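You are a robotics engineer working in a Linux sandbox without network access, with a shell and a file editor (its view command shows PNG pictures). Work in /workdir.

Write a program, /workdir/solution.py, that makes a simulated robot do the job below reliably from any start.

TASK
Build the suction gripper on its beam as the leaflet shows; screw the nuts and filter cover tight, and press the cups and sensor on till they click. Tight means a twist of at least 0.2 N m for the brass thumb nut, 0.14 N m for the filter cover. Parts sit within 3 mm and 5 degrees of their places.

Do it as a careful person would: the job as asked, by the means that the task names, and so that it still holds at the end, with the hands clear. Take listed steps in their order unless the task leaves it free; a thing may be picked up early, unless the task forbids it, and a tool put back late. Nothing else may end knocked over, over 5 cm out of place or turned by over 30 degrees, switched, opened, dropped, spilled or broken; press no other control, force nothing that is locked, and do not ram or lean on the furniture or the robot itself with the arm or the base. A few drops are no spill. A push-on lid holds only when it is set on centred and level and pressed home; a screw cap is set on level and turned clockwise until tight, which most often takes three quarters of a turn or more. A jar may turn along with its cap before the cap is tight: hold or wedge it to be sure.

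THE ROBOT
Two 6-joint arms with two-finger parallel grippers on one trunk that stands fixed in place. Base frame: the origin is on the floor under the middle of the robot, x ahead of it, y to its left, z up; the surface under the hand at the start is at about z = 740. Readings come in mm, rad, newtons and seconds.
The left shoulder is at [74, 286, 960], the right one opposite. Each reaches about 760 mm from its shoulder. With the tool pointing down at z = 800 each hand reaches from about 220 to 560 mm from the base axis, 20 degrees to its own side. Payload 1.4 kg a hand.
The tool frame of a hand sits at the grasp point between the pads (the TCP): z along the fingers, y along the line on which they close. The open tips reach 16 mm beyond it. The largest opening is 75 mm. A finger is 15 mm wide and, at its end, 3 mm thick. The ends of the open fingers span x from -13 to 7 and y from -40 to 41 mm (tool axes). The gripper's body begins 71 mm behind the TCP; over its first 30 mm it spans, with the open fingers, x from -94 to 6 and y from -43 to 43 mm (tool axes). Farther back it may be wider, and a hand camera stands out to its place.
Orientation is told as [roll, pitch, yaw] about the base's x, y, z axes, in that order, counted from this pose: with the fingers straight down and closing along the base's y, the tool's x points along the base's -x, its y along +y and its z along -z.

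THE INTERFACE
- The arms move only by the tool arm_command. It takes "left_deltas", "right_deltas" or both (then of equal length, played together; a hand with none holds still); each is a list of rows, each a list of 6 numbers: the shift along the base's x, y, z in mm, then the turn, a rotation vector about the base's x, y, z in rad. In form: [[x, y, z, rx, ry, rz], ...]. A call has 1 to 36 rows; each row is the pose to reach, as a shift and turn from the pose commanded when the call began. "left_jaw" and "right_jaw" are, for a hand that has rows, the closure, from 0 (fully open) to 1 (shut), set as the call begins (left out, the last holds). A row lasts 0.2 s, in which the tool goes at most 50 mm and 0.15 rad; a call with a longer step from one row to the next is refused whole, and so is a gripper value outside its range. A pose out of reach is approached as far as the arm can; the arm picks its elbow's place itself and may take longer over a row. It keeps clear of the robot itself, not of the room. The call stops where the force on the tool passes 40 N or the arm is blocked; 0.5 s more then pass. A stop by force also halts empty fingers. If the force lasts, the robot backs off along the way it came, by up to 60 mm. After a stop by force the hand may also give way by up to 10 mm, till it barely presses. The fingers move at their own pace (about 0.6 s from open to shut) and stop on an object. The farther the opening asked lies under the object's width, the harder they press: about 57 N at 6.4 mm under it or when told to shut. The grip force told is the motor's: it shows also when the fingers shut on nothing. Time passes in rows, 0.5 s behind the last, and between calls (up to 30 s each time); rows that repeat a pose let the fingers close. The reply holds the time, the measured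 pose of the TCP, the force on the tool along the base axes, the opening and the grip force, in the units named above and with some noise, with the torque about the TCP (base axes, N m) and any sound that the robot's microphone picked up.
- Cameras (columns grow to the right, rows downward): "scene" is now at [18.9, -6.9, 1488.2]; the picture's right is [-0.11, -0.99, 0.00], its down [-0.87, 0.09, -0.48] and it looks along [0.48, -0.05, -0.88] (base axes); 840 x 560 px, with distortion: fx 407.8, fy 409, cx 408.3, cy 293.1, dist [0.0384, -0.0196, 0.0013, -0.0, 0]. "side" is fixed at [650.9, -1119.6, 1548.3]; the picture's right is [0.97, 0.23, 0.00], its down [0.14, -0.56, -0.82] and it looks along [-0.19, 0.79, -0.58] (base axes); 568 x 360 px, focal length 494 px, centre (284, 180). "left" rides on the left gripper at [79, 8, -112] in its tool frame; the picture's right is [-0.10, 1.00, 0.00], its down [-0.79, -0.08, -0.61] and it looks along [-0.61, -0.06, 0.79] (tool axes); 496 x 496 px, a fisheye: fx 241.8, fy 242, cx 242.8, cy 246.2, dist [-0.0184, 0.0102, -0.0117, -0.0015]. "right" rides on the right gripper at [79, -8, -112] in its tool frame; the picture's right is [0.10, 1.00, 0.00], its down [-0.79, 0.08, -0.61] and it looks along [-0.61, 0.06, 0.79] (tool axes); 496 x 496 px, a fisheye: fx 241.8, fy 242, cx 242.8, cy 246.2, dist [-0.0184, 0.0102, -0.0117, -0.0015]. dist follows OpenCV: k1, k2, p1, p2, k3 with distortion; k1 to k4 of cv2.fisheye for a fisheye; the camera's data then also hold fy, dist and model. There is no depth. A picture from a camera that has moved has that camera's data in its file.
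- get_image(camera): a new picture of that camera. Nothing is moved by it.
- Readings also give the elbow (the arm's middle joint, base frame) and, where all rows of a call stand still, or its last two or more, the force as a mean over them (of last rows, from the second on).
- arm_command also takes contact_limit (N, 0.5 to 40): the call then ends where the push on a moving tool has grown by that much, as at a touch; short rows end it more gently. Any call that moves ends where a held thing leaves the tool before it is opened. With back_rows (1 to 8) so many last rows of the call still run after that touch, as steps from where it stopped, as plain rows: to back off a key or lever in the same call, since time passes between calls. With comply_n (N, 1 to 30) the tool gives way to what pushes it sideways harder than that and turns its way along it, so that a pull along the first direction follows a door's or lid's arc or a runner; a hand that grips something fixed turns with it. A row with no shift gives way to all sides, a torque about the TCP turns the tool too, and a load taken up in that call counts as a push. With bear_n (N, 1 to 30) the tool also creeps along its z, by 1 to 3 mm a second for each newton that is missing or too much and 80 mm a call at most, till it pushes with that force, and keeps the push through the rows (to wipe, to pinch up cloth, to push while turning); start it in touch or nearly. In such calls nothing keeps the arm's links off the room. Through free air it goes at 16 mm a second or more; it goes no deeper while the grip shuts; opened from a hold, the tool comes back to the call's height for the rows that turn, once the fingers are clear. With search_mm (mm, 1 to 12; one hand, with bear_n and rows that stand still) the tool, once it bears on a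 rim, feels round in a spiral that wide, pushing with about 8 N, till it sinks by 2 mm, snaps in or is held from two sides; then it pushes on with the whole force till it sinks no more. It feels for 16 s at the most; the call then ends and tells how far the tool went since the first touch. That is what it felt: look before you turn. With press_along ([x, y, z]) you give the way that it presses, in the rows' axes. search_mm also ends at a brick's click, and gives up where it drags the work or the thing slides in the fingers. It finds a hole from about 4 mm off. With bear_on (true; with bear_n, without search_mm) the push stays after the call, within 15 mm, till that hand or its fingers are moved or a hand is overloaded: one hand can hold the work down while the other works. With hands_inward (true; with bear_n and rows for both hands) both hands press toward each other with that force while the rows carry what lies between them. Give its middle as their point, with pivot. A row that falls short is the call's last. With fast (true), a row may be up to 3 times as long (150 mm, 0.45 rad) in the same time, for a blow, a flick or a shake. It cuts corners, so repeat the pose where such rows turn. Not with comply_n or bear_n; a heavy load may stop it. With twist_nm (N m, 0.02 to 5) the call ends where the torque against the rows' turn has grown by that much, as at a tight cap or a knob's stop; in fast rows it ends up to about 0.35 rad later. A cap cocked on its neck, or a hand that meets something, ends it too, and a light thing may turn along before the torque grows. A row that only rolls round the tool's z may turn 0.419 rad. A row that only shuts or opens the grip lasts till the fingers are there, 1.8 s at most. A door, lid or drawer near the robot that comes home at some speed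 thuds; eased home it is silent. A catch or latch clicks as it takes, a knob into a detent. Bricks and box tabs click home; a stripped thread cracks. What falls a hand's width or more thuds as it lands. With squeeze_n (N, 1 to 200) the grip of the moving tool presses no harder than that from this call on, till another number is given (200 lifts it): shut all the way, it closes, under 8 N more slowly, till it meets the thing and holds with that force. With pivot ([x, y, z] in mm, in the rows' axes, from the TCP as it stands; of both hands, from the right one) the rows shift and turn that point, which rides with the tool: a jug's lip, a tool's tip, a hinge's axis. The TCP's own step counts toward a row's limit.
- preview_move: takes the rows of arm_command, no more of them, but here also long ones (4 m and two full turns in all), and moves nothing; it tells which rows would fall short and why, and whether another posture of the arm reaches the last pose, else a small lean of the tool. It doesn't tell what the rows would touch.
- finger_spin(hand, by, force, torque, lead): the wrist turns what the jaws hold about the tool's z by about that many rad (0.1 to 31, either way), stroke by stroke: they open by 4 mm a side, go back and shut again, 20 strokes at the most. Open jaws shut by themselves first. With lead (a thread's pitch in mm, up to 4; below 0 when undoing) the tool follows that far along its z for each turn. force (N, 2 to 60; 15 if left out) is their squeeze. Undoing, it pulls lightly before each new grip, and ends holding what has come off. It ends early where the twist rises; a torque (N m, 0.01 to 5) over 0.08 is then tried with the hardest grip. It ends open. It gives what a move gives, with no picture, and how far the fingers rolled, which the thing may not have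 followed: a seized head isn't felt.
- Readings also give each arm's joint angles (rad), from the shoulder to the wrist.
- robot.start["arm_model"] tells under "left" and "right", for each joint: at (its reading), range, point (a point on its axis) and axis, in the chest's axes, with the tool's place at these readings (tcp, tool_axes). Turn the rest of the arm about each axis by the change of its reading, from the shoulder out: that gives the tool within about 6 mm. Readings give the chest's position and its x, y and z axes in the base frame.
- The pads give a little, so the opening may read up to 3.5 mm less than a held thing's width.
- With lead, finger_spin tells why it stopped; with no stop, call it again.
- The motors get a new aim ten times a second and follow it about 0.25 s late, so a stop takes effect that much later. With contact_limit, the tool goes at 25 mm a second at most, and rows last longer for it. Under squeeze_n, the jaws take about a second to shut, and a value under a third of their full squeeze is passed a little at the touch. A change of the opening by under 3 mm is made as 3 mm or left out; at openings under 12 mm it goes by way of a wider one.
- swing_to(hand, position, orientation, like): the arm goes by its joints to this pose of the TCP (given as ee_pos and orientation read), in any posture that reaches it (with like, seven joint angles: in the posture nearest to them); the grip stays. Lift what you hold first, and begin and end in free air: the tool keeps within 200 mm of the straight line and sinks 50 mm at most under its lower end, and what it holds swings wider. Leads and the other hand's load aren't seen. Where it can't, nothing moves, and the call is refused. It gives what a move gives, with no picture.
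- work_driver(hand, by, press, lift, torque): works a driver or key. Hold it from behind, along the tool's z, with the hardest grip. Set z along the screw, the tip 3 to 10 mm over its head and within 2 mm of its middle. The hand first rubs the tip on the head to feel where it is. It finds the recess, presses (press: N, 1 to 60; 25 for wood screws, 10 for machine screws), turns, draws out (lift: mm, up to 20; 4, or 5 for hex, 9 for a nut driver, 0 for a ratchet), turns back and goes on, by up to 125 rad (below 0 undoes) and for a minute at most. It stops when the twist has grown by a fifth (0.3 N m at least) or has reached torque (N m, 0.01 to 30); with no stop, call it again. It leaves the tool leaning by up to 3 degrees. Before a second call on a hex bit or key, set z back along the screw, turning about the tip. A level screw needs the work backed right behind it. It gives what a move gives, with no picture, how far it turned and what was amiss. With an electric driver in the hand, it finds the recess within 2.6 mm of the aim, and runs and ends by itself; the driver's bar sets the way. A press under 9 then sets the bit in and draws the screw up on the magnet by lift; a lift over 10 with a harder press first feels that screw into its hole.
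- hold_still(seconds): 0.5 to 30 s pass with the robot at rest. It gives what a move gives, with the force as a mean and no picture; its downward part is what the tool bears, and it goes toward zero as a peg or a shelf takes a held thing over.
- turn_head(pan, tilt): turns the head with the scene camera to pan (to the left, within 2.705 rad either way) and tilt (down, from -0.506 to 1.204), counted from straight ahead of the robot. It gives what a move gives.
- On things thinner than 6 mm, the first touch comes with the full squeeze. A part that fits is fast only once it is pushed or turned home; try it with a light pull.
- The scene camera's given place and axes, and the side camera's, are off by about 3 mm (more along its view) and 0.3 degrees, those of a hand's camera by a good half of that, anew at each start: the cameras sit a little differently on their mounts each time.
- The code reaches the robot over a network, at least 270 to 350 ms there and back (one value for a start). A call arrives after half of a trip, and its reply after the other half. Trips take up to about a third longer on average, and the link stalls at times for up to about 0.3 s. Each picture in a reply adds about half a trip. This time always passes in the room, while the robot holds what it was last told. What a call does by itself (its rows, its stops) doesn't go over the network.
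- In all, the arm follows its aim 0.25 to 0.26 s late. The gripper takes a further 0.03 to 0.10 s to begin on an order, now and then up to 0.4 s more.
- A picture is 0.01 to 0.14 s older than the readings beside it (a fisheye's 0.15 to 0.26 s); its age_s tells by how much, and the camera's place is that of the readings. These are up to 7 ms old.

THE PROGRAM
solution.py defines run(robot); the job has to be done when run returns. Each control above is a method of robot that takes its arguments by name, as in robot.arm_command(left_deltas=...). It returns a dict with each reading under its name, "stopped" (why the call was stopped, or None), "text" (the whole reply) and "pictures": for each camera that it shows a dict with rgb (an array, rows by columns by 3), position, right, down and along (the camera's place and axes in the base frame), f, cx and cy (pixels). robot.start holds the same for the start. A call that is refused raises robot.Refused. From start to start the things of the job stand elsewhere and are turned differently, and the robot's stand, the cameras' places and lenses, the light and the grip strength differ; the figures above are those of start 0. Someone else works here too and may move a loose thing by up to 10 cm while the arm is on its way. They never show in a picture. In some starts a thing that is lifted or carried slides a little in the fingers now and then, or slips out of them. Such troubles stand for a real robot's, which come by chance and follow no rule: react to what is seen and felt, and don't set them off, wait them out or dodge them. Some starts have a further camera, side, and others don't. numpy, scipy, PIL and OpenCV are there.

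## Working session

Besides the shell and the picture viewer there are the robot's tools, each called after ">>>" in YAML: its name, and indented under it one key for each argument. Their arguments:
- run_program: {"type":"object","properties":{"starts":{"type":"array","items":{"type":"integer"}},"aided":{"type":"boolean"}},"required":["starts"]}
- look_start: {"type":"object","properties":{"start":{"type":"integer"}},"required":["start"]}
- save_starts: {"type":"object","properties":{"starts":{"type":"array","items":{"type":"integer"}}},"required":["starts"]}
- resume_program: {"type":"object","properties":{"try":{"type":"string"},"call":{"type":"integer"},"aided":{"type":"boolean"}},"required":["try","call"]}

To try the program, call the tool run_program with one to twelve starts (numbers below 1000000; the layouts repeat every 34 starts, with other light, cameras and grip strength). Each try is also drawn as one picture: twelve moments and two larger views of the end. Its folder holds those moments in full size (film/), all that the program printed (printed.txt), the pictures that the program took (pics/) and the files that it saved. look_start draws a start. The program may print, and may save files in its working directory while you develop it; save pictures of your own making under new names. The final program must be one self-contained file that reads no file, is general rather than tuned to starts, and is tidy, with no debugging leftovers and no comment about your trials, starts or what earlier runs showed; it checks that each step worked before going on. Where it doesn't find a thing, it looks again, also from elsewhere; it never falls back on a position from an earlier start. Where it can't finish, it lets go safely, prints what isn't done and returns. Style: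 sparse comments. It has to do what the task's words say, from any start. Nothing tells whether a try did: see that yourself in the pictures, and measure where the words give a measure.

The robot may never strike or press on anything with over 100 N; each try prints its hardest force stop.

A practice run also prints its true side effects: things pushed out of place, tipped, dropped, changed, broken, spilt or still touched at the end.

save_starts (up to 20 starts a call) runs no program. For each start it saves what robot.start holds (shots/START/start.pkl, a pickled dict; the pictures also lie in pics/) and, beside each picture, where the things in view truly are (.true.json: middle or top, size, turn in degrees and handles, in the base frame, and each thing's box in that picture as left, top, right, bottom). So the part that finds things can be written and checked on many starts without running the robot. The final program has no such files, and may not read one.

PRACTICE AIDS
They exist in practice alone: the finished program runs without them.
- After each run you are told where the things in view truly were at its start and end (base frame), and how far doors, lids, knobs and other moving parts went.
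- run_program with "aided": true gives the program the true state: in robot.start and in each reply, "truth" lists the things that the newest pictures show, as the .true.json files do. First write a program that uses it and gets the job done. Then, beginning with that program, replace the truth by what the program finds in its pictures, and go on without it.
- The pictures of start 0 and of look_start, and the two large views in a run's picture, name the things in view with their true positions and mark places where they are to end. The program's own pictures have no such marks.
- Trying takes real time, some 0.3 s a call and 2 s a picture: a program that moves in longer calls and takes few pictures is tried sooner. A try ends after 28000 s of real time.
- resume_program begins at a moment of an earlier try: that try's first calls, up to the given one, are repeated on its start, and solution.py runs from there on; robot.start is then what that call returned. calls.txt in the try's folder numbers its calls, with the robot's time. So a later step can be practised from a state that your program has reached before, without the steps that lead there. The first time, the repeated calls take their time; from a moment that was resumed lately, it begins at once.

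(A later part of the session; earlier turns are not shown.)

```bash
cd /workdir && cat src/30_arm.py
```

```text
# ---------------------------------------------------------------- an arm

FLEX = np.array([0, 1.2, -2.0, 10.0, 0, 0]) * 1e-3          # rad per N m, between reading and link
BACKLASH = np.array([3.3, 1.7, 0.3, 1.4, 3.3, 2.5]) * 1e-3
INWARD = rad(70)                                            # the trunk stops the first joint soon after
STIFFNESS = np.array([80.0, 80.0, 80.0, 10.0, 10.0, 10.0])  # N m per rad
# What is learnt of an arm: joint offsets, their local drift, its base's shift against the beam, its camera's turn.
ERROR_SPREAD = np.r_[rad([1.7, 1.0, 1.0, 2.8, 1.6, 3.6]), np.array([1.5, 2, 2, 3, 2.5, 2.5]) * 1e-3, 9, 7, 1.5, [0.003] * 3]
LEAD_SPREAD = np.array([2.1, 2.8, 3.5, 5.6, 5.0, 4.2]) * 1e-3
PULSE_GAIN = np.array([0.6, 0.7, 0.6, 0.45, 0.45, 0.5])
PULSE_NOISE = np.array([1.5, 3.0, 4.0, 2.0, 1.5, 2.0]) * 1e-3
PRESSES = ((19, 0.1), (23, 0.1), (25, 0.25), (28, 0), (28, 0.35), (32, 0.15))    # N, and the share that goes outward
PARK = np.array([270.0, 330, 980])                          # of the left hand

# Outline of the open right gripper as its camera sees it: segments in tool axes.
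GRIPPER_OUTLINE = np.array([
    [11.4, 56.2, -57.3, 10.1, 42.6, -20.8], [9.7, 41.3, -15.8, 7.9, 38.7, 8.7], [-4.4, 36.5, 13.6, -43.9, 36.3, -43.2],
    [4.7, 37.4, 14.7, -1.1, 37.5, 15.3], [-21.2, 51.8, -69.5, 15.2, 52.4, -69.0], [9.7, -44.0, -20.6, 12.0, -55.9, -55.2],
    [7.6, -39.5, 8.6, 9.3, -42.7, -15.9], [-35.1, -36.9, -32.9, -1.3, -35.8, 9.4], [11.9, -56.1, -58.0, 12.9, -55.4, -73.3],
    [2.2, 18.7, -72.2, 1.2, -0.8, -71.8], [9.3, -6.3, -66.0, 9.3, -24.2, -66.0], [-4.6, -2.0, -67.4, -4.6, -1.7, -60.4],
]).reshape(-1, 2, 3)

# A finger from its inner face outward: (z, x from, x to, thickness).
FINGER = np.array([(16, -3, 7, 2), (8, -8, 8, 3), (-20, -28, 10, 6.5), (-48, -47, 11.5, 15), (-58, -75, 12, 19),
                   (-72, -94, 13, 19)], float)


def gripper_hulls(opening):
    """Convex pieces of the gripper, in tool axes."""
    hulls = [corners((13, -94), (-46, 46), (-65, -100)), corners((-10, -75), (-32, 32), (-100, -200))]
    for s in (-1, 1):
        rings = [corners((x0, x1), s * (opening / 2 + np.array([0, thick])), [z]) for z, x0, x1, thick in FINGER]
        hulls += [np.vstack(pair) for pair in zip(rings, rings[1:])]
    return hulls


def nominal_mount(side):
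    along = unit([-0.6117, 0.0594 * side, 0.7888])
    right = np.array([0.0976 * side, 0.9952, 0])
    right = unit(right - along * (along @ right))
    return pose(np.c_[right, np.cross(along, right), along], [78.5, -7.8 * side, -112.3])


def blend(A, B, t, turn=None):
    """Pose between A and B; a tool that closes level keeps doing so."""
    turn = wrap(yaw_of(B) - yaw_of(A)) if turn is None else turn
    rest = logm((rz(turn) @ A[:3, :3]).T @ B[:3, :3])
    return pose(rz(turn * t) @ A[:3, :3] @ expm(rest * t), A[:3, 3] * (1 - t) + B[:3, 3] * t)


class Arm:
    """Moves one arm by its true pose, working against the friction of each joint."""

    def __init__(self, robot, name):
        self.robot, self.name = robot, name
        self.errors, self.doubt = np.zeros(18), np.diag(ERROR_SPREAD**2)
        self.play, self.seat = np.zeros(6), nominal_mount(SIDE[name])
        self.band_trim, self.sag_trim, self.pulse_trim = np.zeros(6), np.zeros(6), np.zeros((2, 6))
        self.travel, self.snaps, self.slip, self.barred, self.failures = np.zeros(6), 0, None, [], []
        self.q = self.joints(robot.start)
        self.take(robot.start)
        self.lead_doubt = np.diag(np.r_[np.zeros(6), LEAD_SPREAD, LEAD_SPREAD]**2)
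        self.reset_aim(0.5)

    def reset_aim(self, spread, strain=0.0):
        """Takes the measured pose for the commanded one, with so many mm of doubt."""
        self.aim = forward(self.name, self.q + strain)
        self.lead_doubt[:6], self.lead_doubt[:, :6] = 0, 0
        self.lead_doubt[:6, :6] = np.diag(spread * np.repeat([1, 0.004], 3))**2

    def joints(self, reply):
        return np.delete(reply[self.name + "_joint angles"], 2)

    def take(self, reply):
        q = self.joints(reply)
        self.play = np.clip(self.play + (q - self.q) / BACKLASH, -1, 1)
        self.travel += abs(q - self.q)
        self.q, self.reply = q, reply
        self.snaps += any(sound in str(reply.get("heard")) for sound in ("snap", "click"))
        self.opening = reply[self.name + "_opening"]
        self.force = np.array(reply.get(self.name + "_mean force", reply[self.name + "_contact_force"]))
        self.load = jacobian(self.name, q).T @ np.r_[1e-3 * self.force, reply[self.name + "_torque"]]

    @property
    def holding(self):
        return self.opening > 4 and self.reply[self.name + "_grip_force"] > 0.35

    @property
    def offset(self):
        return self.errors[:6] + self.errors[6:12]

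    @property
    def base(self):
        return self.errors[12:15]

    @property
    def mount(self):
        return self.seat @ pose(expm(self.errors[15:]))

    @property
    def link_angles(self):
        return self.q + self.offset + FLEX * gravity(self.name, self.q) - BACKLASH * self.play

    @property
    def tool(self):
        return shifted(forward(self.name, self.link_angles), self.base)

    def jacobian(self, point):
        return jacobian(self.name, self.link_angles, point - self.base)

    def reading_for(self, T):
        q = inverse(self.name, shifted(T, -self.base))
        return q - self.offset - FLEX * gravity(self.name, q)

    def slack(self, T):
        """How far the nearest joint is from its limit at these poses, or the hand from the parked one."""
        q = inverse(self.name, shifted(T, -self.base))
        limits = np.minimum(q - self.offset - Q_MIN, Q_MAX - q + self.offset).min(-1)
        limits = np.minimum(limits, norm(T[..., :2, 3] - PARK[:2] * [1, SIDE[self.name]], axis=-1) / 200 - 0.8)
        for barred in self.barred:
            limits = np.minimum(limits, norm(q - self.offset - barred, axis=-1))
        return np.minimum(limits, np.minimum(q[..., 2] - Q_MIN[2], 2.5 * (INWARD - q[..., 0])))

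    def friction(self, q):
        """Half width of each joint's dead band, and the command offset at its middle."""
        load = gravity(self.name, q)
        band = np.array([6.5, 10, 5, 22, 18, 14]) + np.array([0, 2.3, 2.7, 8, 8, 8]) * abs(load)
        return band * 1e-3, self.sag_trim - np.array([0, 0.5, 0.8, 4, 4, 4]) * load * 1e-3

    def send(self, commands, opening=None, resumes=2, **options):
        """Plays joint commands, one a row. A stop for a slip in the fingers is noted, and the move goes on."""
        poses = []
        for q in commands:
            T, before = forward(self.name, np.clip(q, Q_MIN + 0.005, Q_MAX - 0.005)), poses[-1] if poses else self.aim
            step = gap(before, T)
            n = int(max(norm(step[:3]) / 49, norm(step[3:]) / 0.145) / (3 if options.get("fast") else 1)) + 1
            poses += [twist(step * (k + 1) / n, before[:3, 3]) @ before for k in range(n)]
        if opening is not None:
            options[self.name + "_jaw"] = float(np.clip(1 - opening / 75, 0, 1))
        for i in range(0, len(poses), 36):
            rows = [gap(self.aim, T).tolist() for T in poses[i:i + 36]]
            reply = self.robot.arm_command(**{self.name + "_deltas": rows}, **options)
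            self.take(reply)
            if reply["stopped"]:
                self.reset_aim(4.0)
                if "left the tool" in reply["stopped"] and resumes:
                    self.slip = self.tool[:3, 3]
                    nearest = norm(np.array(commands) - self.q, axis=1).argmin()
                    return self.send(commands[nearest:], None, resumes - 1, **options)
                break
            if any("out of reach" in key for key in reply):
                self.barred = self.barred[-3:] + [self.q]
                self.reset_aim(6.0, -self.load / STIFFNESS)
                raise Trouble(f"the {self.name} arm fell short")
            self.aim = poses[i:i + 36][-1]
        return reply

    def rest_command(self):
        return self.q + self.friction(self.q)[1]

    def commands_for(self, poses):
        """Commands that lead each joint by its friction, the readings they should give and the ways they end in."""
        commands, way, last = [], np.zeros(6), self.q - BACKLASH * self.play
        for T in poses:
            q = self.reading_for(T)
            way = np.clip(way + (q - last) / 0.002, -1, 1)
            band, sag = self.friction(q)
            commands.append(q + sag + way * (band + self.band_trim + BACKLASH))
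            last = q
        return commands, last + way * BACKLASH, way

    def route(self, targets, speed):
        """Poses a row apart through the targets, easing in and out."""
        poses = [self.tool] + list(targets)
        steps = [gap(a, b) for a, b in zip(poses, poses[1:])]
        knots = np.cumsum([0] + [max(norm(s[:3]), 330 * norm(s[3:]), 1e-3) for s in steps])
        n = int(knots[-1] / (0.2 * speed) * 1.3) + 2
        t = np.arange(1, n + 1) / n
        places = np.interp((t - 0.3 * np.sin(2 * np.pi * t) / (2 * np.pi)) * knots[-1], knots, np.arange(len(knots)))
        spans = np.minimum(places.astype(int), len(steps) - 1)
        return [blend(poses[k], poses[k + 1], u - k) for k, u in zip(spans, places)]

    def glide(self, *targets, speed=200, opening=None, free=True, again=True):
        before = self.q
        commands, goal, way = self.commands_for(self.route(targets, speed))
        stretched = goal[2] < 0.62     # a nearly straight elbow follows late
        reply = self.send(commands + commands[-1:] * (2 + 3 * stretched) + [goal + self.friction(goal)[1]] * (1 + stretched), opening)
        if reply["stopped"] or (free and self.force[2] > 9):
            raise Trouble(f"the {self.name} hand met something")
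        if free and not self.learn(goal, way * (abs(goal - before) > 0.02) * (abs(way) > 0.9)) and again:
            self.glide(targets[-1], speed=60, again=False)

    def learn(self, goal, way):
        """Kalman update of the commanded pose and the friction from where the joints came to rest. False if far off."""
        turn = np.eye(6)
        turn[3:, 3:] = R = self.aim[:3, :3]
        H = np.c_[np.linalg.solve(jacobian(self.name, self.q), turn), -np.diag(way), -np.eye(6)]
        P = self.lead_doubt + np.diag(np.r_[np.zeros(6), LEAD_SPREAD, LEAD_SPREAD] * 0.15)**2
        miss, noise = self.q - goal, np.where(way == 0, 0.1, 0.7 * LEAD_SPREAD)
        near = (abs(miss) < self.friction(goal)[0] + 0.025 + 0.015 * np.eye(6)[5] + 0.1 * max(0.9 - goal[2], 0)).all()
        if not near:
            note('  aim lost', 1e3 * miss, way, self.force)
            P[:6, :6] += np.diag(np.repeat([20, 0.08], 3))**2
            noise = np.minimum(noise, self.friction(goal)[0])
        S = H @ P @ H.T + np.diag(noise)**2
        limit = 3 * np.sqrt(np.diag(S))
        K = P @ H.T @ np.linalg.inv(S)
        x, self.lead_doubt = K @ np.clip(miss, -limit, limit), P - K @ H @ P
        self.aim = pose(R @ expm(x[3:6]), self.aim[:3, 3] + x[:3])
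        self.band_trim, self.sag_trim = self.band_trim + x[6:12], self.sag_trim + x[12:]
        return near

    def nudge(self, step):
        """Moves joints by a few mrad with one short pulse of the command."""
        way, before = np.sign(step), self.q
        step = step + BACKLASH * (way - self.play) * abs(way)
        band, sag = self.friction(before)
        kick = way * (1.55 * band + np.where(way > 0, *self.pulse_trim)) + step / PULSE_GAIN
        rest = before + sag
        self.send([rest, rest + kick, rest], fast=True)
        learn = 0.6 * np.clip((step - self.q + before) * way, -0.006, 0.006) / PULSE_GAIN
        self.pulse_trim = np.clip(self.pulse_trim + learn * np.array([way > 0, way < 0]), -0.02, 0.03)
        self.sag_trim = self.sag_trim - 0.8 * np.clip(self.q - before, -0.006, 0.006) * (way == 0)

    def settle(self, target, tolerance=(1.0, 1.0, 1.0, 0.02), point=(0, 0, 0), tries=6, slant=(0, 0)):
        """Brings a point of the tool within the tolerance (ahead, aside, up, turn) of its target, on a slant through it."""
        weight = np.diag(1 / np.r_[tolerance[:3], [tolerance[3]] * 3])
        weight[:2, 2] = -np.divide(slant, tolerance[:2])
        weight[:3, :3] = weight[:3, :3] @ rz(-yaw_of(target))
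        here = pose(None, point)
        for attempt in range(tries + 1):
            error = weight @ gap(self.tool @ here, target @ here)
            if abs(error).max() < 1 or attempt == tries:
                return abs(error).max()
            J = weight @ self.jacobian(apply(self.tool, point))
            plans = []
            for use in map(np.array, itertools.product((0, 1), repeat=6)):
                step = np.linalg.solve((J * use).T @ (J * use) + np.eye(6) * 0.03**-2, (J * use).T @ error)
                noise = (PULSE_NOISE + 0.15 * abs(step)) * use
                plans.append((norm(error - J @ step)**2 + 0.4 * norm(J * noise)**2, step * use))
            cost, step = min(plans, key=lambda plan: plan[0])
            if cost > norm(error)**2 - 0.3:
                return abs(error).max()
            if abs(step).max() > 0.025:
                self.glide(target, speed=60)
            else:
                self.nudge(step)

    def grip(self, opening, rows=3, **options):
        self.send([self.rest_command()] * rows, opening, **options)

    def relax(self):
        self.grip(None, 2)

    def bearing_down(self, commands, point, force, aside=0.0):
        """The commands with a push added at a point that rides with the tool: downward, and a share of it aside."""
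        local, push = apply(inv(self.tool), point), 1e-3 * force * (aside - UP)
        return [q + push @ jacobian(self.name, q, apply(forward(self.name, q), local))[:3] / STIFFNESS for q in commands]

    def dip_commands(self, point, depth):
        """Commands that lower a point by the shoulder alone, which keeps it from straying sideways."""
        band, sag = self.friction(self.q)
        way, drop = np.sign(depth), depth / -self.jacobian(point)[2, 1]
        lead = way * (band[1] + self.band_trim[1]) + BACKLASH[1] * (way - self.play[1])
        return [self.q + sag + np.eye(6)[1] * (lead + drop * k / 3) for k in (1, 2, 3, 3)]

    def slant(self, point):
        """How far a point goes ahead and aside for each mm that the shoulder lifts it."""
        way = self.jacobian(point)[:3, 1] @ rz(yaw_of(self.tool))
        return way[:2] / way[2]

    def twirl(self, target, point, depth, force, angles, draw):
        """Sets a point down and draws it back, turning to and fro about it under a light push, so that a hole finds its pin."""
        path = np.concatenate([np.linspace(a, b, int(abs(b - a) / 0.1) + 2)[1:] for a, b in zip((0, *angles), angles)])
        back = np.linspace(0, -draw, len(path))[:, None] * rz(yaw_of(target))[:, 0]
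        commands = self.commands_for([shifted(turned(target, a, point), shift) for a, shift in zip(path, back)])[0]
        commands = self.bearing_down(commands, point, force)
        self.send(self.dip_commands(point, depth) + commands + commands[-1:], fast=True)

    def push(self, targets, point, force):
        commands = self.commands_for(self.route(targets, 30))[0]
        commands = [self.bearing_down([q], point, force * (k + 1) / len(commands))[0] for k, q in enumerate(commands)]
        self.send(commands + commands[-1:] * 2)

    def snap_down(self, point, outward):
        """Presses down at a point ever harder, following it as it yields outward. Returns whether a snap was heard."""
        rest, before, local = self.rest_command(), self.snaps, apply(inv(self.tool), point)
        ahead = rz(yaw_of(self.tool))[:, 0]
        for force, share in PRESSES:
            # Each press rises and falls within one call, since a call must not end far from its aim.
            levels = force * np.array([0.25, 0.5, 0.75, 1, 1, 1, 1, 1, 0.65, 0.3, 0.1, 0.1])
            reply = self.send([self.bearing_down([rest], point, f, 0.05 * ahead + share * outward)[0] for f in levels], resumes=0)
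            if reply["stopped"]:
                self.send([rest] * 3, resumes=0)
            note('  force', force, share, (apply(self.tool, local) - point) @ rz(yaw_of(self.tool)), self.force @ rz(yaw_of(self.tool)))
            if self.snaps > before or "its limit" in str(reply["stopped"]) or norm(apply(self.tool, local) - point) > 11:
                break
        self.unsettle(0.08)
        return self.snaps > before

    def stroke(self, start, centre, angle, opening, wait, force=0.0, **options):
        """Sets the fingers, waits so many rows for them and turns about the vertical through the centre."""
        n = int(abs(angle) / (0.17 if angle < 0 else 0.24)) + 2
        t = np.arange(1, n + 1) / n
        t = t - 0.2 * np.sin(2 * np.pi * t) / (2 * np.pi)
        commands, goal, _ = self.commands_for([turned(start, angle * u, centre) for u in t])
        commands = self.bearing_down(commands, centre, force)
        rows = [self.rest_command()] * wait + commands + commands[-1:] + [goal + self.friction(goal)[1]]
        return self.send(rows, opening, fast=True, **options)

    def twist_about(self, point):
        """The torque on the tool about the vertical through a point, N m."""
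        return self.reply[self.name + "_torque"][2] + 1e-3 * np.cross(self.tool[:3, 3] - point, self.force)[2]

    def picture(self):
        keep = np.ones(18)
        keep[6:12] = np.exp(-self.travel.sum() / 1.5 - 0.15 * np.minimum(self.travel / 0.005, 1))
        self.errors, self.travel = self.errors * keep, np.zeros(6)
        self.doubt = self.doubt * np.outer(keep, keep) + np.diag(ERROR_SPREAD**2 * (1 - keep**2))
        view = View(self.robot.get_image(camera=self.name)["pictures"][self.name], self.tool @ self.mount)
        for hull in gripper_hulls(self.opening):
            view.hide(apply(self.tool, hull))
        return view

    def sensitivity(self, view):
        """How the arm's errors move things in its picture, and the spread of that twist about the camera."""
        G = np.zeros((6, 18))
        G[:, :6] = G[:, 6:12] = -self.jacobian(view.eye)
        G[:3, 12:15], G[3:, 15:] = -np.eye(3), -view.C[:3, :3]
        return G, G @ self.doubt @ G.T + np.diag([0.3] * 3 + [0.0007] * 3)**2

    def doubt_at(self, view, point):
        """Covariance of where a point appears in a view, from the arm's errors."""
        A = np.c_[np.eye(3), np.cross(np.eye(3), point - view.eye).T]
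        return A @ self.sensitivity(view)[1] @ A.T

    def unsettle(self, share):
        self.doubt = self.doubt + np.diag(share * ERROR_SPREAD)**2

    def correct(self, view, G, S, fit):
        self.errors = self.errors + self.doubt @ G.T @ np.linalg.solve(S, fit.x)
        view.C = self.tool @ self.mount

    def calibrate(self, view, marks, others):
        """Kalman update of the arm's errors from the beam and what is fixed on it. Returns the fit's score."""
        G, S = self.sensitivity(view)
        fit, unsure = view.fit(marks, others, S, (6, 4, 3, 2, 2), view.eye, room=True), np.diag(S)[3:].max() > 0.012**2
        if unsure or (fit.score < 0.62 and fit.count > 150):
            more = np.diag(0.35 * ERROR_SPREAD)**2
            wide = S + G @ more @ G.T + unsure * np.diag([6] * 3 + [0.015] * 3)**2
            best = search_beam(view, marks, others, wide, fit, 20 if unsure else 5 * (fit.score < 0.45))
            note('  search', fit.score, int(fit.count), best.score, int(best.count), deg(best.x - fit.x))
            if best.score > max(fit.score + 0.07 * (not unsure), 0.58):
                self.doubt = self.doubt + more
                self.correct(view, G, wide, best)
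                G, S = self.sensitivity(view)
                fit = view.fit(marks, others, S, (4, 3, 2, 2), view.eye, room=True)
        if fit.score < (0.65 if unsure else 0.45) or fit.count < (150 if unsure else 80):
            return 0.0
        self.correct(view, G, S, fit)
        W, PG = np.linalg.inv(S), self.doubt @ G.T
        self.doubt = self.doubt - PG @ (W - W @ np.linalg.solve(fit.info + W, W)) @ PG.T
        self.doubt = (self.doubt + self.doubt.T) / 2
        return fit.score

    def seat_camera(self, view):
        """Finds how the camera sits on its mount from the outline of the open fingers."""
        side, t = SIDE[self.name], np.linspace(0, 1, 10)[:, None]
        ends = GRIPPER_OUTLINE * [1, side, 1]
        P = (ends[:, :1] * (1 - t) + ends[:, 1:] * t).reshape(-1, 3)
        G = np.repeat(unit(ends[:, 1] - ends[:, 0]), 10, 0) * side
        sigma, x = np.array([2.0] * 3 + [0.003] * 3), np.zeros(6)

        def seat(x):
            return nominal_mount(side) @ pose(expm(x[3:]), x[:3])

        for reach in (10, 7, 4, 3, 2, 2):
            uv, n = view.lens.across(inv(seat(x)), P, G)
            offset, quality = match(view.image, uv, n, np.full((len(P), 3), 1 / 240), reach)
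            J = np.stack([((view.lens.project(apply(inv(seat(x + e)), P)) - uv) * n).sum(1) / e.sum()
                          for e in np.diag(sigma * 1e-3)], 1)
            dx = np.zeros(6)
            for _ in range(4):
                w = quality / (1 + ((offset - J @ dx) / max(0.3 * reach, 0.5))**2)**2
                dx = np.linalg.solve((J.T * w) @ J + np.diag(sigma**-2), (J.T * w) @ offset - x / sigma**2)
            x = x + dx
        return np.mean((quality > 0) & (abs(offset - J @ dx) < 0.7)), seat(x)


def search_beam(view, marks, others, spread, fit, tries):
    """Looks for a better fit of the beam: slid along its length, and from scattered starts."""
    def fitted(start, reaches):
        return view.fit(marks, others, spread, reaches, view.eye, start, room=True)

    def slid(fit):
        for _ in range(2):
            shift = view.displaced(fit.D).slide(marks, others, 36) if fit.score > 0.3 else 0 * UP
            if abs(shift[1]) > 1.5 or (norm(shift) > 4 and fit.score < 0.7):
                fit = max(fit, fitted(fit.x + [*shift, 0, 0, 0], (5, 4, 3, 2, 2)), key=worth)
        return fit

    def worth(fit):
        return fit.score * np.sqrt(fit.count)

    best = slid(fit)
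    for start in view.scatter(marks, others, spread, view.eye, tries) if tries and best.score < 0.8 else ():
        best = max(best, slid(fitted(start, (6, 5, 4, 3, 2, 2))), key=worth)
        if best.score > 0.8:
            break
    return best


def find_beam(view):
    """Searches a picture from a fixed camera for the beam. Returns the score and the body."""
    P, G, gauges, weight = view.outline([Body(BEAM, pose(None, (540, 0, TABLE)))], [])
    keep = np.random.default_rng(0).random(len(P)) < weight * 500 / max(weight.sum(), 1)
    P, G, gauges = P[keep] - (540, 0, TABLE), G[keep], gauges[keep]
    if len(P) < 50:
        return 0.0, None
    image, ys, guesses = cv2.GaussianBlur(view.image, (0, 0), 1.0), np.arange(-120, 121, 6), []
    for yaw, x in itertools.product(rad([-4, -2, 0, 2, 4]), range(380, 720, 3)):
        n = view.lens.across(inv(view.C) @ pose(rz(yaw), (x, 0, TABLE)), P, G)[1]
        uv = view.project(P @ rz(yaw).T + np.c_[0 * ys + x, ys, 0 * ys + TABLE][:, None])
        merit = np.clip(((sample(image, uv + 2 * n) - sample(image, uv - 2 * n)) * gauges).sum(2), -0.3, 0.7).mean(1)
        guesses.append((merit.max(), x, ys[merit.argmax()], yaw))
    found = []
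    for _, x, y, yaw in sorted(guesses)[-4:]:
        beam = Body(BEAM, pose(rz(yaw), (x, y, TABLE)))
        fit = view.fit([beam], [], [10, 10, 3, 0.004, 0.004, 0.02], (4, 3, 2, 2, 2))
        T = fit.D @ beam.T
        found.append((fit.score, Body(BEAM, pose(rz(yaw_of(T)), (T[0, 3], T[1, 3], TABLE)))))
    return max(found, key=lambda f: f[0])
```

```bash
cd /workdir && cat src/40_world.py src/20_models.py
```

```text
# ---------------------------------------------------------------- the table

CELL = 2.5
GRID = np.stack(np.meshgrid(np.arange(100, 1020, CELL), np.arange(-620, 620, CELL), indexing="ij"), -1)
REACH = np.array([norm(GRID - shoulder(hand)[:2], axis=-1) for hand in SIDE])
OTHER, WOOD, GREY, GOLD, RED, BLUE = range(6)
KINDS_BY_TINT = {BLUE: ["cross arm"], GOLD: ["nut", "sensor"], RED: ["cup"], GREY: ["cover", "filter"]}
TILTS = {"nut": (45, 90, 135), "cup": (80,), "filter": (90,), "cover": (90,)}
SLIDES = (0, -12, 12, -24, 24, -36, 36)     # a cross arm's picture fits nearly as well when slid along its length


def cells(X):
    ij = np.clip(np.round((X[..., :2] - GRID[0, 0]) / CELL).astype(int), 0, np.array(GRID.shape[:2]) - 1)
    return ij[..., 0], ij[..., 1]


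def platform_gap(X):
    return np.hypot(np.maximum(X[..., 0] - PLATFORM[0], 0), np.maximum(X[..., 2] - PLATFORM[1], 0))


def disc(radius):
    n = int(radius / CELL + 0.5)
    return (np.hypot(*np.mgrid[-n:n + 1, -n:n + 1]) * CELL <= radius + 0.5).astype(np.uint8)


def tint_of(colour):
    r, g, b = np.moveaxis(colour, -1, 0)
    rules = [(r > 1.6 * g + 4, RED), (b > 1.5 * r + 6, BLUE), ((g > 1.6 * b + 4) & (r > g), GOLD),
             (b > 0.84 * r, GREY), (g > 70, WOOD)]
    return np.select(*zip(*rules), OTHER).astype(np.uint8)


class Level:
    """What some views show at each cell of a level, apart from the bodies already known."""

    def __init__(self, views, height, area, known, top):
        self.views, self.area = views, area
        self.points = np.c_[GRID[area], np.full(area.sum(), TABLE + height)]
        self.tints, self.greens, self.weights = [], [], []
        for view in views:
            uv = np.zeros(GRID.shape)
            uv[area] = view.project(self.points)
            colour = sample(view.image, uv)[area]
            self.tints.append(tint_of(colour))
            self.greens.append(colour[:, 1].copy())
            D = self.points - view.eye
            far, ground = norm(D, axis=1), self.points - D * (height - 1) / D[:, 2:]
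            self.weights.append(view.shows(self.points) * np.minimum(280 / far, 1.4)**3 * (far < 560) * top[cells(ground)])
        self.doubt = 0.02 + 0.12 * sum(self.weights)
        self.explain(known)

    def explain(self, bodies):
        for view, tints, greens, weights in zip(self.views, self.tints, self.greens, self.weights):
            k = np.flatnonzero(weights)
            D = self.points[k] - view.eye
            depth, colour, who = cast(bodies, view.eye, unit(D))
            k, far, depth, colour = (a[who != -1] for a in (k, norm(D, axis=1), depth, colour))
            alike = (tints[k] != GREY) | ((greens[k] > 0.58 * colour[:, 1]) & (greens[k] < 1.25 * colour[:, 1]))
            weights[k[(depth < far) | ((tint_of(colour) == tints[k]) & alike)]] = 0

    def share(self, tint):
        votes = np.zeros(self.area.shape, np.float32)
        votes[self.area] = sum(w * (t == tint) for t, w in zip(self.tints, self.weights)) / (sum(self.weights) + self.doubt)
        return votes


def find_rectangle(votes, width, length, yaws, rim=8):
    """The rectangle that stands out best from its rim: how well, and its pose on the table."""
    n = int((np.hypot(width, length) / 2 + rim) / CELL) + 1
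    spots, best = np.moveaxis(np.mgrid[-n:n + 1, -n:n + 1], 0, -1) * CELL, (-1, None)
    for yaw in yaws:
        out = (abs(spots @ rz(yaw)[:2, :2]) - [width / 2, length / 2]).max(-1)
        inner = np.clip(0.5 - out / CELL, 0, 1)
        ring = np.clip(0.5 - (out - rim) / CELL, 0, 1) - inner
        merit = cv2.filter2D(votes, -1, inner / inner.sum() - 0.7 * ring / ring.sum(), borderType=cv2.BORDER_CONSTANT)
        ij = np.unravel_index(merit.argmax(), merit.shape)
        if merit[ij] > best[0]:
            best = merit[ij], pose(rz(yaw), (*GRID[ij], TABLE))
    return best


def draw(heights, body):
    """Raises a height map to the top of each of the body's solids."""
    for solid in body.shape.solids:
        X = apply(body.T, solid.hull)
        lo, hi = cells(X.min(0) - CELL), cells(X.max(0) + CELL)
        patch = heights[lo[0]:hi[0] + 1, lo[1]:hi[1] + 1]
        outline = cv2.convexHull(np.round((X[:, :2] - GRID[lo])[:, ::-1] / CELL * 16).astype(np.int32))
        inside = cv2.fillConvexPoly(np.zeros(patch.shape, np.uint8), outline, 1, shift=4) > 0
        patch[inside] = np.maximum(patch[inside], X[:, 2].max())


class World:
    def __init__(self, beam):
        self.beam, self.seats = beam, seats_on(beam)
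        self.plates, self.leaflet, self.loose, self.blobs, self.vacated = [], [], [], [], []
        self.top, self.wall = np.ones(GRID.shape[:2], bool), np.inf

    @property
    def fitted(self):
        return [seat for seat in self.seats if seat.filled]

    @property
    def bars(self):
        return [seat for seat in self.fitted if seat.kind == "cross arm"]

    @property
    def marks(self):
        """The things whose places are known best."""
        return [self.beam] + [seat for seat in self.seats if seat.fast and seat.kind in ("cross arm", "nut")]

    def bodies(self, *without):
        return [b for b in [self.beam] + self.plates + self.leaflet + self.loose + self.fitted if b not in without]

    def around(self, body, reach=150):
        return [b for b in self.bodies(body) if norm(b.centre - body.centre) < b.shape.radius + body.shape.radius + reach]

    def missing(self, kind):
        return max(NEEDED[kind] - sum(p.kind == kind for p in self.loose + self.fitted), 0)

    def ground(self):
        """Heights of the table, the robot's own platform and the leaflet."""
        heights = np.where(GRID[..., 0] < PLATFORM[0], PLATFORM[1], TABLE).astype(np.float32)
        heights[GRID[..., 0] < 108] = 1000
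        for body in self.leaflet:
            foot = (GRID - body.p[:2]) @ rz(yaw_of(body.T))[:2, :2]
            under = (foot[..., 0] > -3) & (abs(foot[..., 1]) < body.shape.hull[:, 1].max() + 3)
            heights[under] += np.minimum((foot[under, 0] + 3) * np.tan(LEAFLET_SLOPE), 270)
        return heights

    def map_table(self, views):
        """Finds the table's top, the leaflet and the plates."""
        everywhere = np.ones(GRID.shape[:2], bool)
        level = Level(views, 1, everywhere, [self.beam], everywhere)
        wood, grey = level.share(WOOD), level.share(GREY)
        _, labels, stats, _ = cv2.connectedComponentsWithStats(cv2.erode((wood > 0.5).astype(np.uint8), disc(4)))
        outline = cv2.findNonZero((labels == 1 + stats[1:, cv2.CC_STAT_AREA].argmax()).astype(np.uint8))
        self.wall = GRID[0, outline[..., 0].max(), 1] + 2 * CELL
        outline = np.round(cv2.boxPoints(cv2.minAreaRect(outline))).astype(np.int32)
        self.top = cv2.dilate(cv2.fillConvexPoly(np.zeros(wood.shape, np.uint8), outline, 1), disc(4)) > 0
        foot = np.minimum(np.roll(grey, -2, 0), np.roll(wood, 3, 0)) * (abs(GRID[..., 0] - self.beam.p[0] - 150) < 120)
        merit, T = find_rectangle(foot, 8, 420, rad(np.arange(-20, 20.1, 0.5)))
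        note('leaflet',merit,T[:3,3])
        self.leaflet = [Body(LEAFLET, T @ pose(ry(-LEAFLET_SLOPE), (-4, 0, 0)))] if merit > 0.25 else []
        votes, self.plates = Level(views, PLATE_TOP, self.top, [self.beam] + self.leaflet, self.top).share(GREY), []
        for shape in PLATES:
            merit, T = find_rectangle(votes, *np.ptp(shape.hull, axis=0)[:2], rad(np.arange(0, 180, 3)))
            if merit > 0.5:
                plate = Body(shape, T)
                locate(self.best_views(views, plate.centre, 4), plate, self.bodies(), [2, 2, 0.01, 1e-4, 1e-4, 0.03], (4, 3, 2))
                self.plates.append(plate)
                footprint = np.zeros_like(votes)
                draw(footprint, plate)
                votes[footprint > 0] = 0

    def best_views(self, views, point, count):
        """The nearest views with a free sight of the point, from different sides."""
        ring = point + corners((-12, 12), (-12, 12), (0, 8))
        known, ranked, chosen = self.bodies(), [], []
        for view in views:
            far = norm(ring - view.eye, axis=1)
            clear = view.shows(ring) & (cast(known, view.eye, unit(ring - view.eye))[0] > far - 10)
            if clear.mean() > 0.6:
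                ranked.append((clear.mean()**2 / far.mean(), view))
        while ranked and len(chosen) < count:
            ranked.sort(key=lambda r: r[0])
            chosen.append(ranked.pop()[1])
            way = unit(chosen[-1].eye - point)
            ranked = [(w * min(1, 0.55 + 0.6 * norm(unit(v.eye - point) - way)), v) for w, v in ranked]
        return chosen

    def resting(self, kind, R, xy, floor=0):
        """A part turned by R with its middle over xy: on the table or a plate, or on a higher floor."""
        shape = SHAPES[kind]
        on_plate = any(p.shape.distance(apply(inv(p.T), [[*xy, TABLE + 4]]))[0] < 0 for p in self.plates)
        z = TABLE + (floor or PLATE_TOP * on_plate) - (shape.hull @ R[2]).min()
        return Part(kind, pose(R, (*(xy - R[:2] @ shape.centre), z)))

    def guesses(self, kind, xy, yaw, usual, floor):
        """Ways in which a part may rest, each with the spread of its fit."""
        flat, turning, free = [5, 5, 0.01, 1e-4, 1e-4, 1e-4], [5, 5, 0.01, 1e-4, 1e-4, 0.2], [5, 5, 2, 0.15, 0.15, 0.25]
        ways = [rz(a) for a in np.arange(12) * np.pi / 6]
        if kind == "cross arm" and usual:
            return [(self.resting(kind, rz(yaw), xy + slide * rz(yaw)[:2, 1], floor), turning) for slide in SLIDES]
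        if kind == "cross arm":
            turns = [(rz(yaw) @ ry(rad(a)), free) for a in (90, -90, 110, -110)]
        elif kind == "sensor":
            faces = (ry(np.pi / 2), np.eye(3), rx(np.pi)) if usual else (rx(np.pi / 2),)
            turns = [(R @ face, turning) for face in faces for R in ways[:6 if abs(face[2, 2]) > 0.5 else 12]]
        elif usual:
            turns = [(np.eye(3), flat)] + [(rx(np.pi), flat)] * (kind in ("nut", "cup"))
        else:
            turns = [(R @ ry(rad(a)), free) for a in TILTS[kind] for R in ways] + [(rx(np.pi), flat)] * (kind == "cover")
        return [(self.resting(kind, R, xy, floor), spread) for R, spread in turns]

    def identify(self, views, kinds, xy, yaw, floor):
        """The kind and pose that best explain the edges round a spot: score and part."""
        views = self.best_views(views, np.r_[xy, TABLE + floor + 12], 3)
        others = [b for b in self.bodies() if norm(b.centre[:2] - xy) < b.shape.radius + 150]
        best = (0.0, None)
        for usual in (True, False):
            for kind in kinds if best[0] < 0.7 else ():
                tried = [(locate(views[:1], part, others, spread, (6, 4, 3, 2)), part, spread)
                         for part, spread in self.guesses(kind, xy, yaw, usual, floor)]
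                for _, part, spread in sorted(tried, key=lambda t: -t[0])[:6]:
                    locate(views[::-1], part, others, spread, (4, 3, 2))
                    score = locate(views, part, others, np.minimum(spread, [1, 1, 1, 0.05, 0.05, 0.05]), (3, 2))
                    score -= 0.1 * (not usual or part.T[2, 2] < -0.9) + 0.06 * max(abs(self.support_gap(part, others)) - 1.5, 0)
                    best = max(best, (score, part), key=lambda b: b[0])
        if best[1] and best[1].kind == "sensor" and sum(seam(view, best[1]) for view in views) < -0.03:
            best[1].T = best[1].flipped.T
        return best

    @staticmethod
    def support_gap(part, others):
        """How far a part floats over what is under and round it; below 0 where it overlaps."""
        X = apply(part.T, np.vstack([part.shape.hull, part.shape.centre]))
        return min([X[:, 2].min() - TABLE] + [b.shape.distance(apply(inv(b.T), X)).min() for b in others])

    def search(self, views):
        """Adds the parts that the views show and that are not yet known, on the table and on the work."""
        (taken, work), self.blobs = np.zeros((2, *self.top.shape), np.float32), []
        for body in self.leaflet:
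            draw(taken, body)
        draw(work, self.beam)
        top = cv2.erode(self.top.astype(np.uint8), disc(3)) > 0
        area = top & (cv2.dilate(taken, disc(6)) == 0) & (work == 0) & (REACH.min(0) < 740)
        for body in self.bars:
            draw(work, body)
        found = self.search_level(Level(views, 12, area, self.bodies(), top), KINDS_BY_TINT)
        if self.missing("filter") or self.missing("cover"):
            found += self.search_level(Level(views, 22, area, self.bodies(), top), [GREY])
        for floor in (BEAM_TOP, BEAM_TOP - BAR_FOOT + BAR_TOP) if self.bars else ():
            area = cv2.dilate((abs(work - TABLE - floor) < 1).astype(np.uint8), disc(8)) > 0
            tints = [tint for tint in (GOLD, RED) if any(map(self.missing, KINDS_BY_TINT[tint]))]
            found += self.search_level(Level(views, floor + 9, area, self.bodies(), top), tints, floor) if tints else []
        return found

    def search_level(self, level, tints, floor=0):
        taken, spot, found = np.zeros(GRID.shape[:2], np.float32), disc(7), []
        for part in self.loose:
            draw(taken, part)
        for tint in tints:
            kinds, untried = KINDS_BY_TINT[tint], (cv2.dilate(taken, disc(4)) == 0).astype(np.float32)
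            for _ in range(NEEDED[kinds[0]] + (9 if tint == GREY else 5)):
                votes = level.share(tint) * untried
                dense = cv2.filter2D(votes, -1, spot / spot.sum())
                if dense.max() < (0.4 if tint == GREY else 0.5) or (tint == GREY and not any(map(self.missing, kinds))):
                    break
                if tint == BLUE:
                    merit, T = find_rectangle(votes, 22, 140, rad(np.arange(0, 180, 6)))
                    xy, yaw = T[:2, 3], yaw_of(T)
                    if merit < 0.3:
                        break
                else:
                    xy, yaw = GRID[np.unravel_index(dense.argmax(), dense.shape)], 0.0
                    for _ in range(4):
                        w = (votes > 0.6 * dense.max()) * (norm(GRID - xy, axis=-1) < 24) + 1e-12
                        xy = np.tensordot(w, GRID, 2) / w.sum()
                score, part = self.identify(level.views, kinds, xy, yaw, floor)
                note('  blob', kinds, floor, xy, float(dense.max()), score, part and (part.kind, part.centre.round(1), round(np.degrees(tilt_of(part.T)))))
                untried[norm(GRID - xy, axis=-1) < 20] = 0
                if part and score + 0.4 * dense.max() > (0.62 if self.missing(part.kind) and not floor else 0.75):
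                    part.score = score
                    self.loose.append(part)
                    found.append(part)
                    level.explain([part])
                else:
                    self.blobs.append((score + 0.4 * dense.max(), kinds, xy))
        return found

    def suspects(self):
        """Spots of the right colour for a missing part at which the last search made out nothing."""
        blobs = sorted(self.blobs, key=lambda blob: -blob[0])
        return [xy for merit, kinds, xy in blobs if merit > 0.33 and any(map(self.missing, kinds))]

    def absent(self, view, part, fit):
        """Whether a view shows plainly that the part is not where it was."""
        if fit.count < 15 or fit.score > 0.4:
            return False
        points = apply(fit.D @ part.T, part.shape.centre + 0.6 * (part.shape.edges(UP)[0] - part.shape.centre))
        points = points[view.shows(points)]
        _, colour, who = cast([part.moved(fit.D)] + self.around(part), view.eye, unit(points - view.eye))
        if (who == 0).sum() < 20:
            return False
        seen = sample(view.image, view.project(points[who == 0])[None])[0]
        glare = seen[:, 1] > 1.2 * COLOUR["table"][1]
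        agree = np.mean(glare | (tint_of(seen) == tint_of(colour[who == 0])))
        note('   absent?', part.kind, part.centre, fit.score, fit.count, agree)
        return agree < (0.7 if fit.score < 0.08 else 0.5)

    def recheck(self, view, point, without):
        """Forgets the parts near a point that have been moved, and returns them."""
        near = [p for p in self.loose if p is not without and norm(p.centre - point) < 130 + p.shape.radius
                and not any(norm(p.centre - place) < 6 for place in self.vacated)]
        spread = [2.5, 2.5, 1.0, 1e-4, 1e-4, 0.03]
        gone = [p for p in near if self.absent(view, p, view.fit([p], self.around(p), spread, (5, 3, 2), p.centre))]
        self.loose = [p for p in self.loose if p not in gone]
        self.vacated += [p.centre for p in gone]
        return gone


# ---------------------------------------------------------------- the things

BEAM_TOP = 44.0
STUDS = (-138.7, -46.2, 46.2, 138.7)
STUD_TOP = 68.5
FILTER_Y, FILTER_SEAT, FILTER_PIN, COVER_SEAT = -198.2, 54.8, 69.2, 48.5
SENSOR_Y, SENSOR_PIN = 198.0, 53.5
BAR_FOOT, BAR_TOP = 9.4, 21.4
NIPPLE_Y, NIPPLE_FOOT, NIPPLE_TOP = 56.15, 38.5, 46.7
PLATE_TOP, LEAFLET_SLOPE = 8.0, rad(60)


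def lathe(paint, profile, xy=(0, 0)):
    return [Cone(paint, xy, z0, z1, r0, r1) for (z0, r0), (z1, r1) in zip(profile, profile[1:]) if z1 > z0]


def spot(paint, z, r, xy=(0, 0)):
    return Cone(paint, xy, z - 0.05, z + 0.05, r)


def beam_shape():
    solids = [Box("alu", (-15, 15), (-220, 220), (14.4, BEAM_TOP)), Box("jig", (-26, 26), (-236.2, 236.2), (0, 5.5))]
    for s in (-1, 1):
        solids.append(Box("jig", (-19.9, 19.9), (s * 220.5, s * 232.2), (5.5, 24)))
        solids += [Box("jig", (u * 15.5, u * 25.1), (s * 80.2, s * 104.5), (5.5, 28)) for u in (-1, 1)]
        solids.append(Cone("steel", (0, SENSOR_Y + 10 * s), BEAM_TOP, SENSOR_PIN, 2.5))
    solids += [Cone("steel", (0, y), BEAM_TOP, STUD_TOP, 3) for y in STUDS] + [Box("steel", (15, 28), (-16, 16), (23, 35))]
    solids += lathe("black", [(BEAM_TOP, 14.3), (COVER_SEAT, 14.3), (COVER_SEAT, 11.1), (FILTER_SEAT, 11.1)], (0, FILTER_Y))
    return Shape(solids + [Cone("brass", (0, FILTER_Y), FILTER_SEAT, FILTER_PIN, 3.25)])


def cross_arm_shape():
    solids = [Box("blue", (-10.9, 10.9), (-69.7, 69.7), (10.3, 21.7)), spot("black", 21.7, 3.1)]
    for s in (-1, 1):
        xy = (0, s * NIPPLE_Y)
        solids += [Box("blue", (-10.8, 10.8), (s * 15.7, s * 20.6), (0, 10.3)), Cone("steel", xy, 21.7, 24.8, 6.9),
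                   Cone("steel", xy, 24.8, NIPPLE_FOOT, 5.3), Cone("brass", xy, NIPPLE_FOOT, NIPPLE_TOP, 2.85)]
    return Shape(solids)


def plate_shape(width, length, xs, ys):
    slab = Box("plate", (-width / 2, width / 2), (-length / 2, length / 2), (0, PLATE_TOP))
    return Shape([slab] + [Cone("steel", xy, PLATE_TOP, 17, 2.2) for xy in itertools.product(xs, ys)])


BEAM = beam_shape()
PIN = Shape(lathe("brass", [(0, 2.85), (6.6, 2.85), (8.2, 1.3)]))
PLATES = [plate_shape(86, 180, (-23, 23), (-69, -23, 23, 69)), plate_shape(95, 95, (-28, 28), (-28, 28)),
          plate_shape(56, 110, [0], (-31, 31))]
LEAFLET = Shape([Box("paper", (0, 300), (-211, 211), (-2, 0))])
BELLOWS = lathe("red", [(0, 7.2), (8.2, 7.2), (12.65, 10.8), (16.4, 7.45), (23, 11.4)])
SHAPES = {
    "cross arm": cross_arm_shape(),
    "nut": Shape(lathe("brass", [(0, 6.5), (5.8, 6.5), (5.8, 12.6), (13.9, 12.6)]) + [spot("black", z, 3.1) for z in (0, 13.9)]),
    "cup": Shape(BELLOWS + [spot("mouth", 0, 3.2)]),
    "filter": Shape(lathe("white", [(0, 8.0), (22, 8.0)]) + [spot("jig", z, 3.85) for z in (0, 22)]),
    "cover": Shape(lathe("cover", [(0, 15.75), (12.75, 15.75), (12.75, 14.8), (33.4, 14.8), (35.45, 12.85)])),
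    "sensor": Shape([Box("yellow", (-9, 9), (-16.9, 16.9), (0, 29.8))]
                    + [spot("lens", 30.0, 4.6, (0, y)) for y in (-7.3, 7.3)]
                    + [spot("bore", 0.0, 2.6, (0, y)) for y in (-10, 10)]),
}
IN_HAND = {**SHAPES, "cup": Shape(BELLOWS + [spot("mouth", 23, 10.6)])}    # the fingers shade a cup's mouth
NEEDED = {"cross arm": 4, "nut": 4, "cup": 8, "filter": 1, "cover": 1, "sensor": 1}
ROUND = ("nut", "cup", "filter", "cover")


class Part(Body):
    def __init__(self, kind, T):
        super().__init__(SHAPES[kind], T)
        self.kind, self.doubt, self.score, self.inspected = kind, 1.2, 1.0, False

    @property
    def flipped(self):
        return Part(self.kind, self.T @ twist(np.r_[0, 0, 0, np.pi, 0, 0], self.shape.centre))

    @property
    def upright(self):
        return tilt_of(self.T) < 0.2


def seam(view, sensor):
    """How plainly a view shows the seam of the sensor's case near its foot; below 0 where it is near the other end."""
    eye, heights = apply(inv(sensor.T), view.eye), np.arange(6.9, 23, 0.5)
    across = np.linspace(-0.8, 0.8, 24)
    face = ([9 * np.sign(eye[0])], 16.9 * across) if abs(eye[0]) > 0.7 * abs(eye[1]) else (9 * across, [16.9 * np.sign(eye[1])])
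    X = apply(sensor.T, corners(*face, heights)).reshape(len(across), -1, 3)
    X = X[view.shows(X).all(1)]
    if len(X) < 8:
        return 0.0
    shade = np.log(sample(view.image, view.project(X))[..., :2].sum(-1) + 1).mean(0)
    dips = (shade[:-8] + shade[8:]) / 2 - shade[4:-4]
    return dips[:8].max() - dips[-8:].max()


class Seat(Part):
    """The place of a part on the beam or on a cross arm; once filled, that part."""

    def __init__(self, kind, parent, p, R=None):
        self.parent, self.local = parent, pose(R, p)
        self.filled, self.fast, self.tries = False, False, 0
        super().__init__(kind, self.home)

    @property
    def home(self):
        return self.parent.T @ self.local


def seats_on(beam):
    foot = BEAM_TOP - BAR_FOOT
    bars = [Seat("cross arm", beam, (0, y, foot), rz(np.pi / 2)) for y in STUDS]
    return (bars + [Seat("nut", beam, (0, y, foot + BAR_TOP)) for y in STUDS]
            + [Seat("cup", bar, (0, y, NIPPLE_FOOT)) for y in (-NIPPLE_Y, NIPPLE_Y) for bar in bars]
            + [Seat("filter", beam, (0, FILTER_Y, FILTER_SEAT)), Seat("cover", beam, (0, FILTER_Y, COVER_SEAT)),
               Seat("sensor", beam, (0, SENSOR_Y, BEAM_TOP))])
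```

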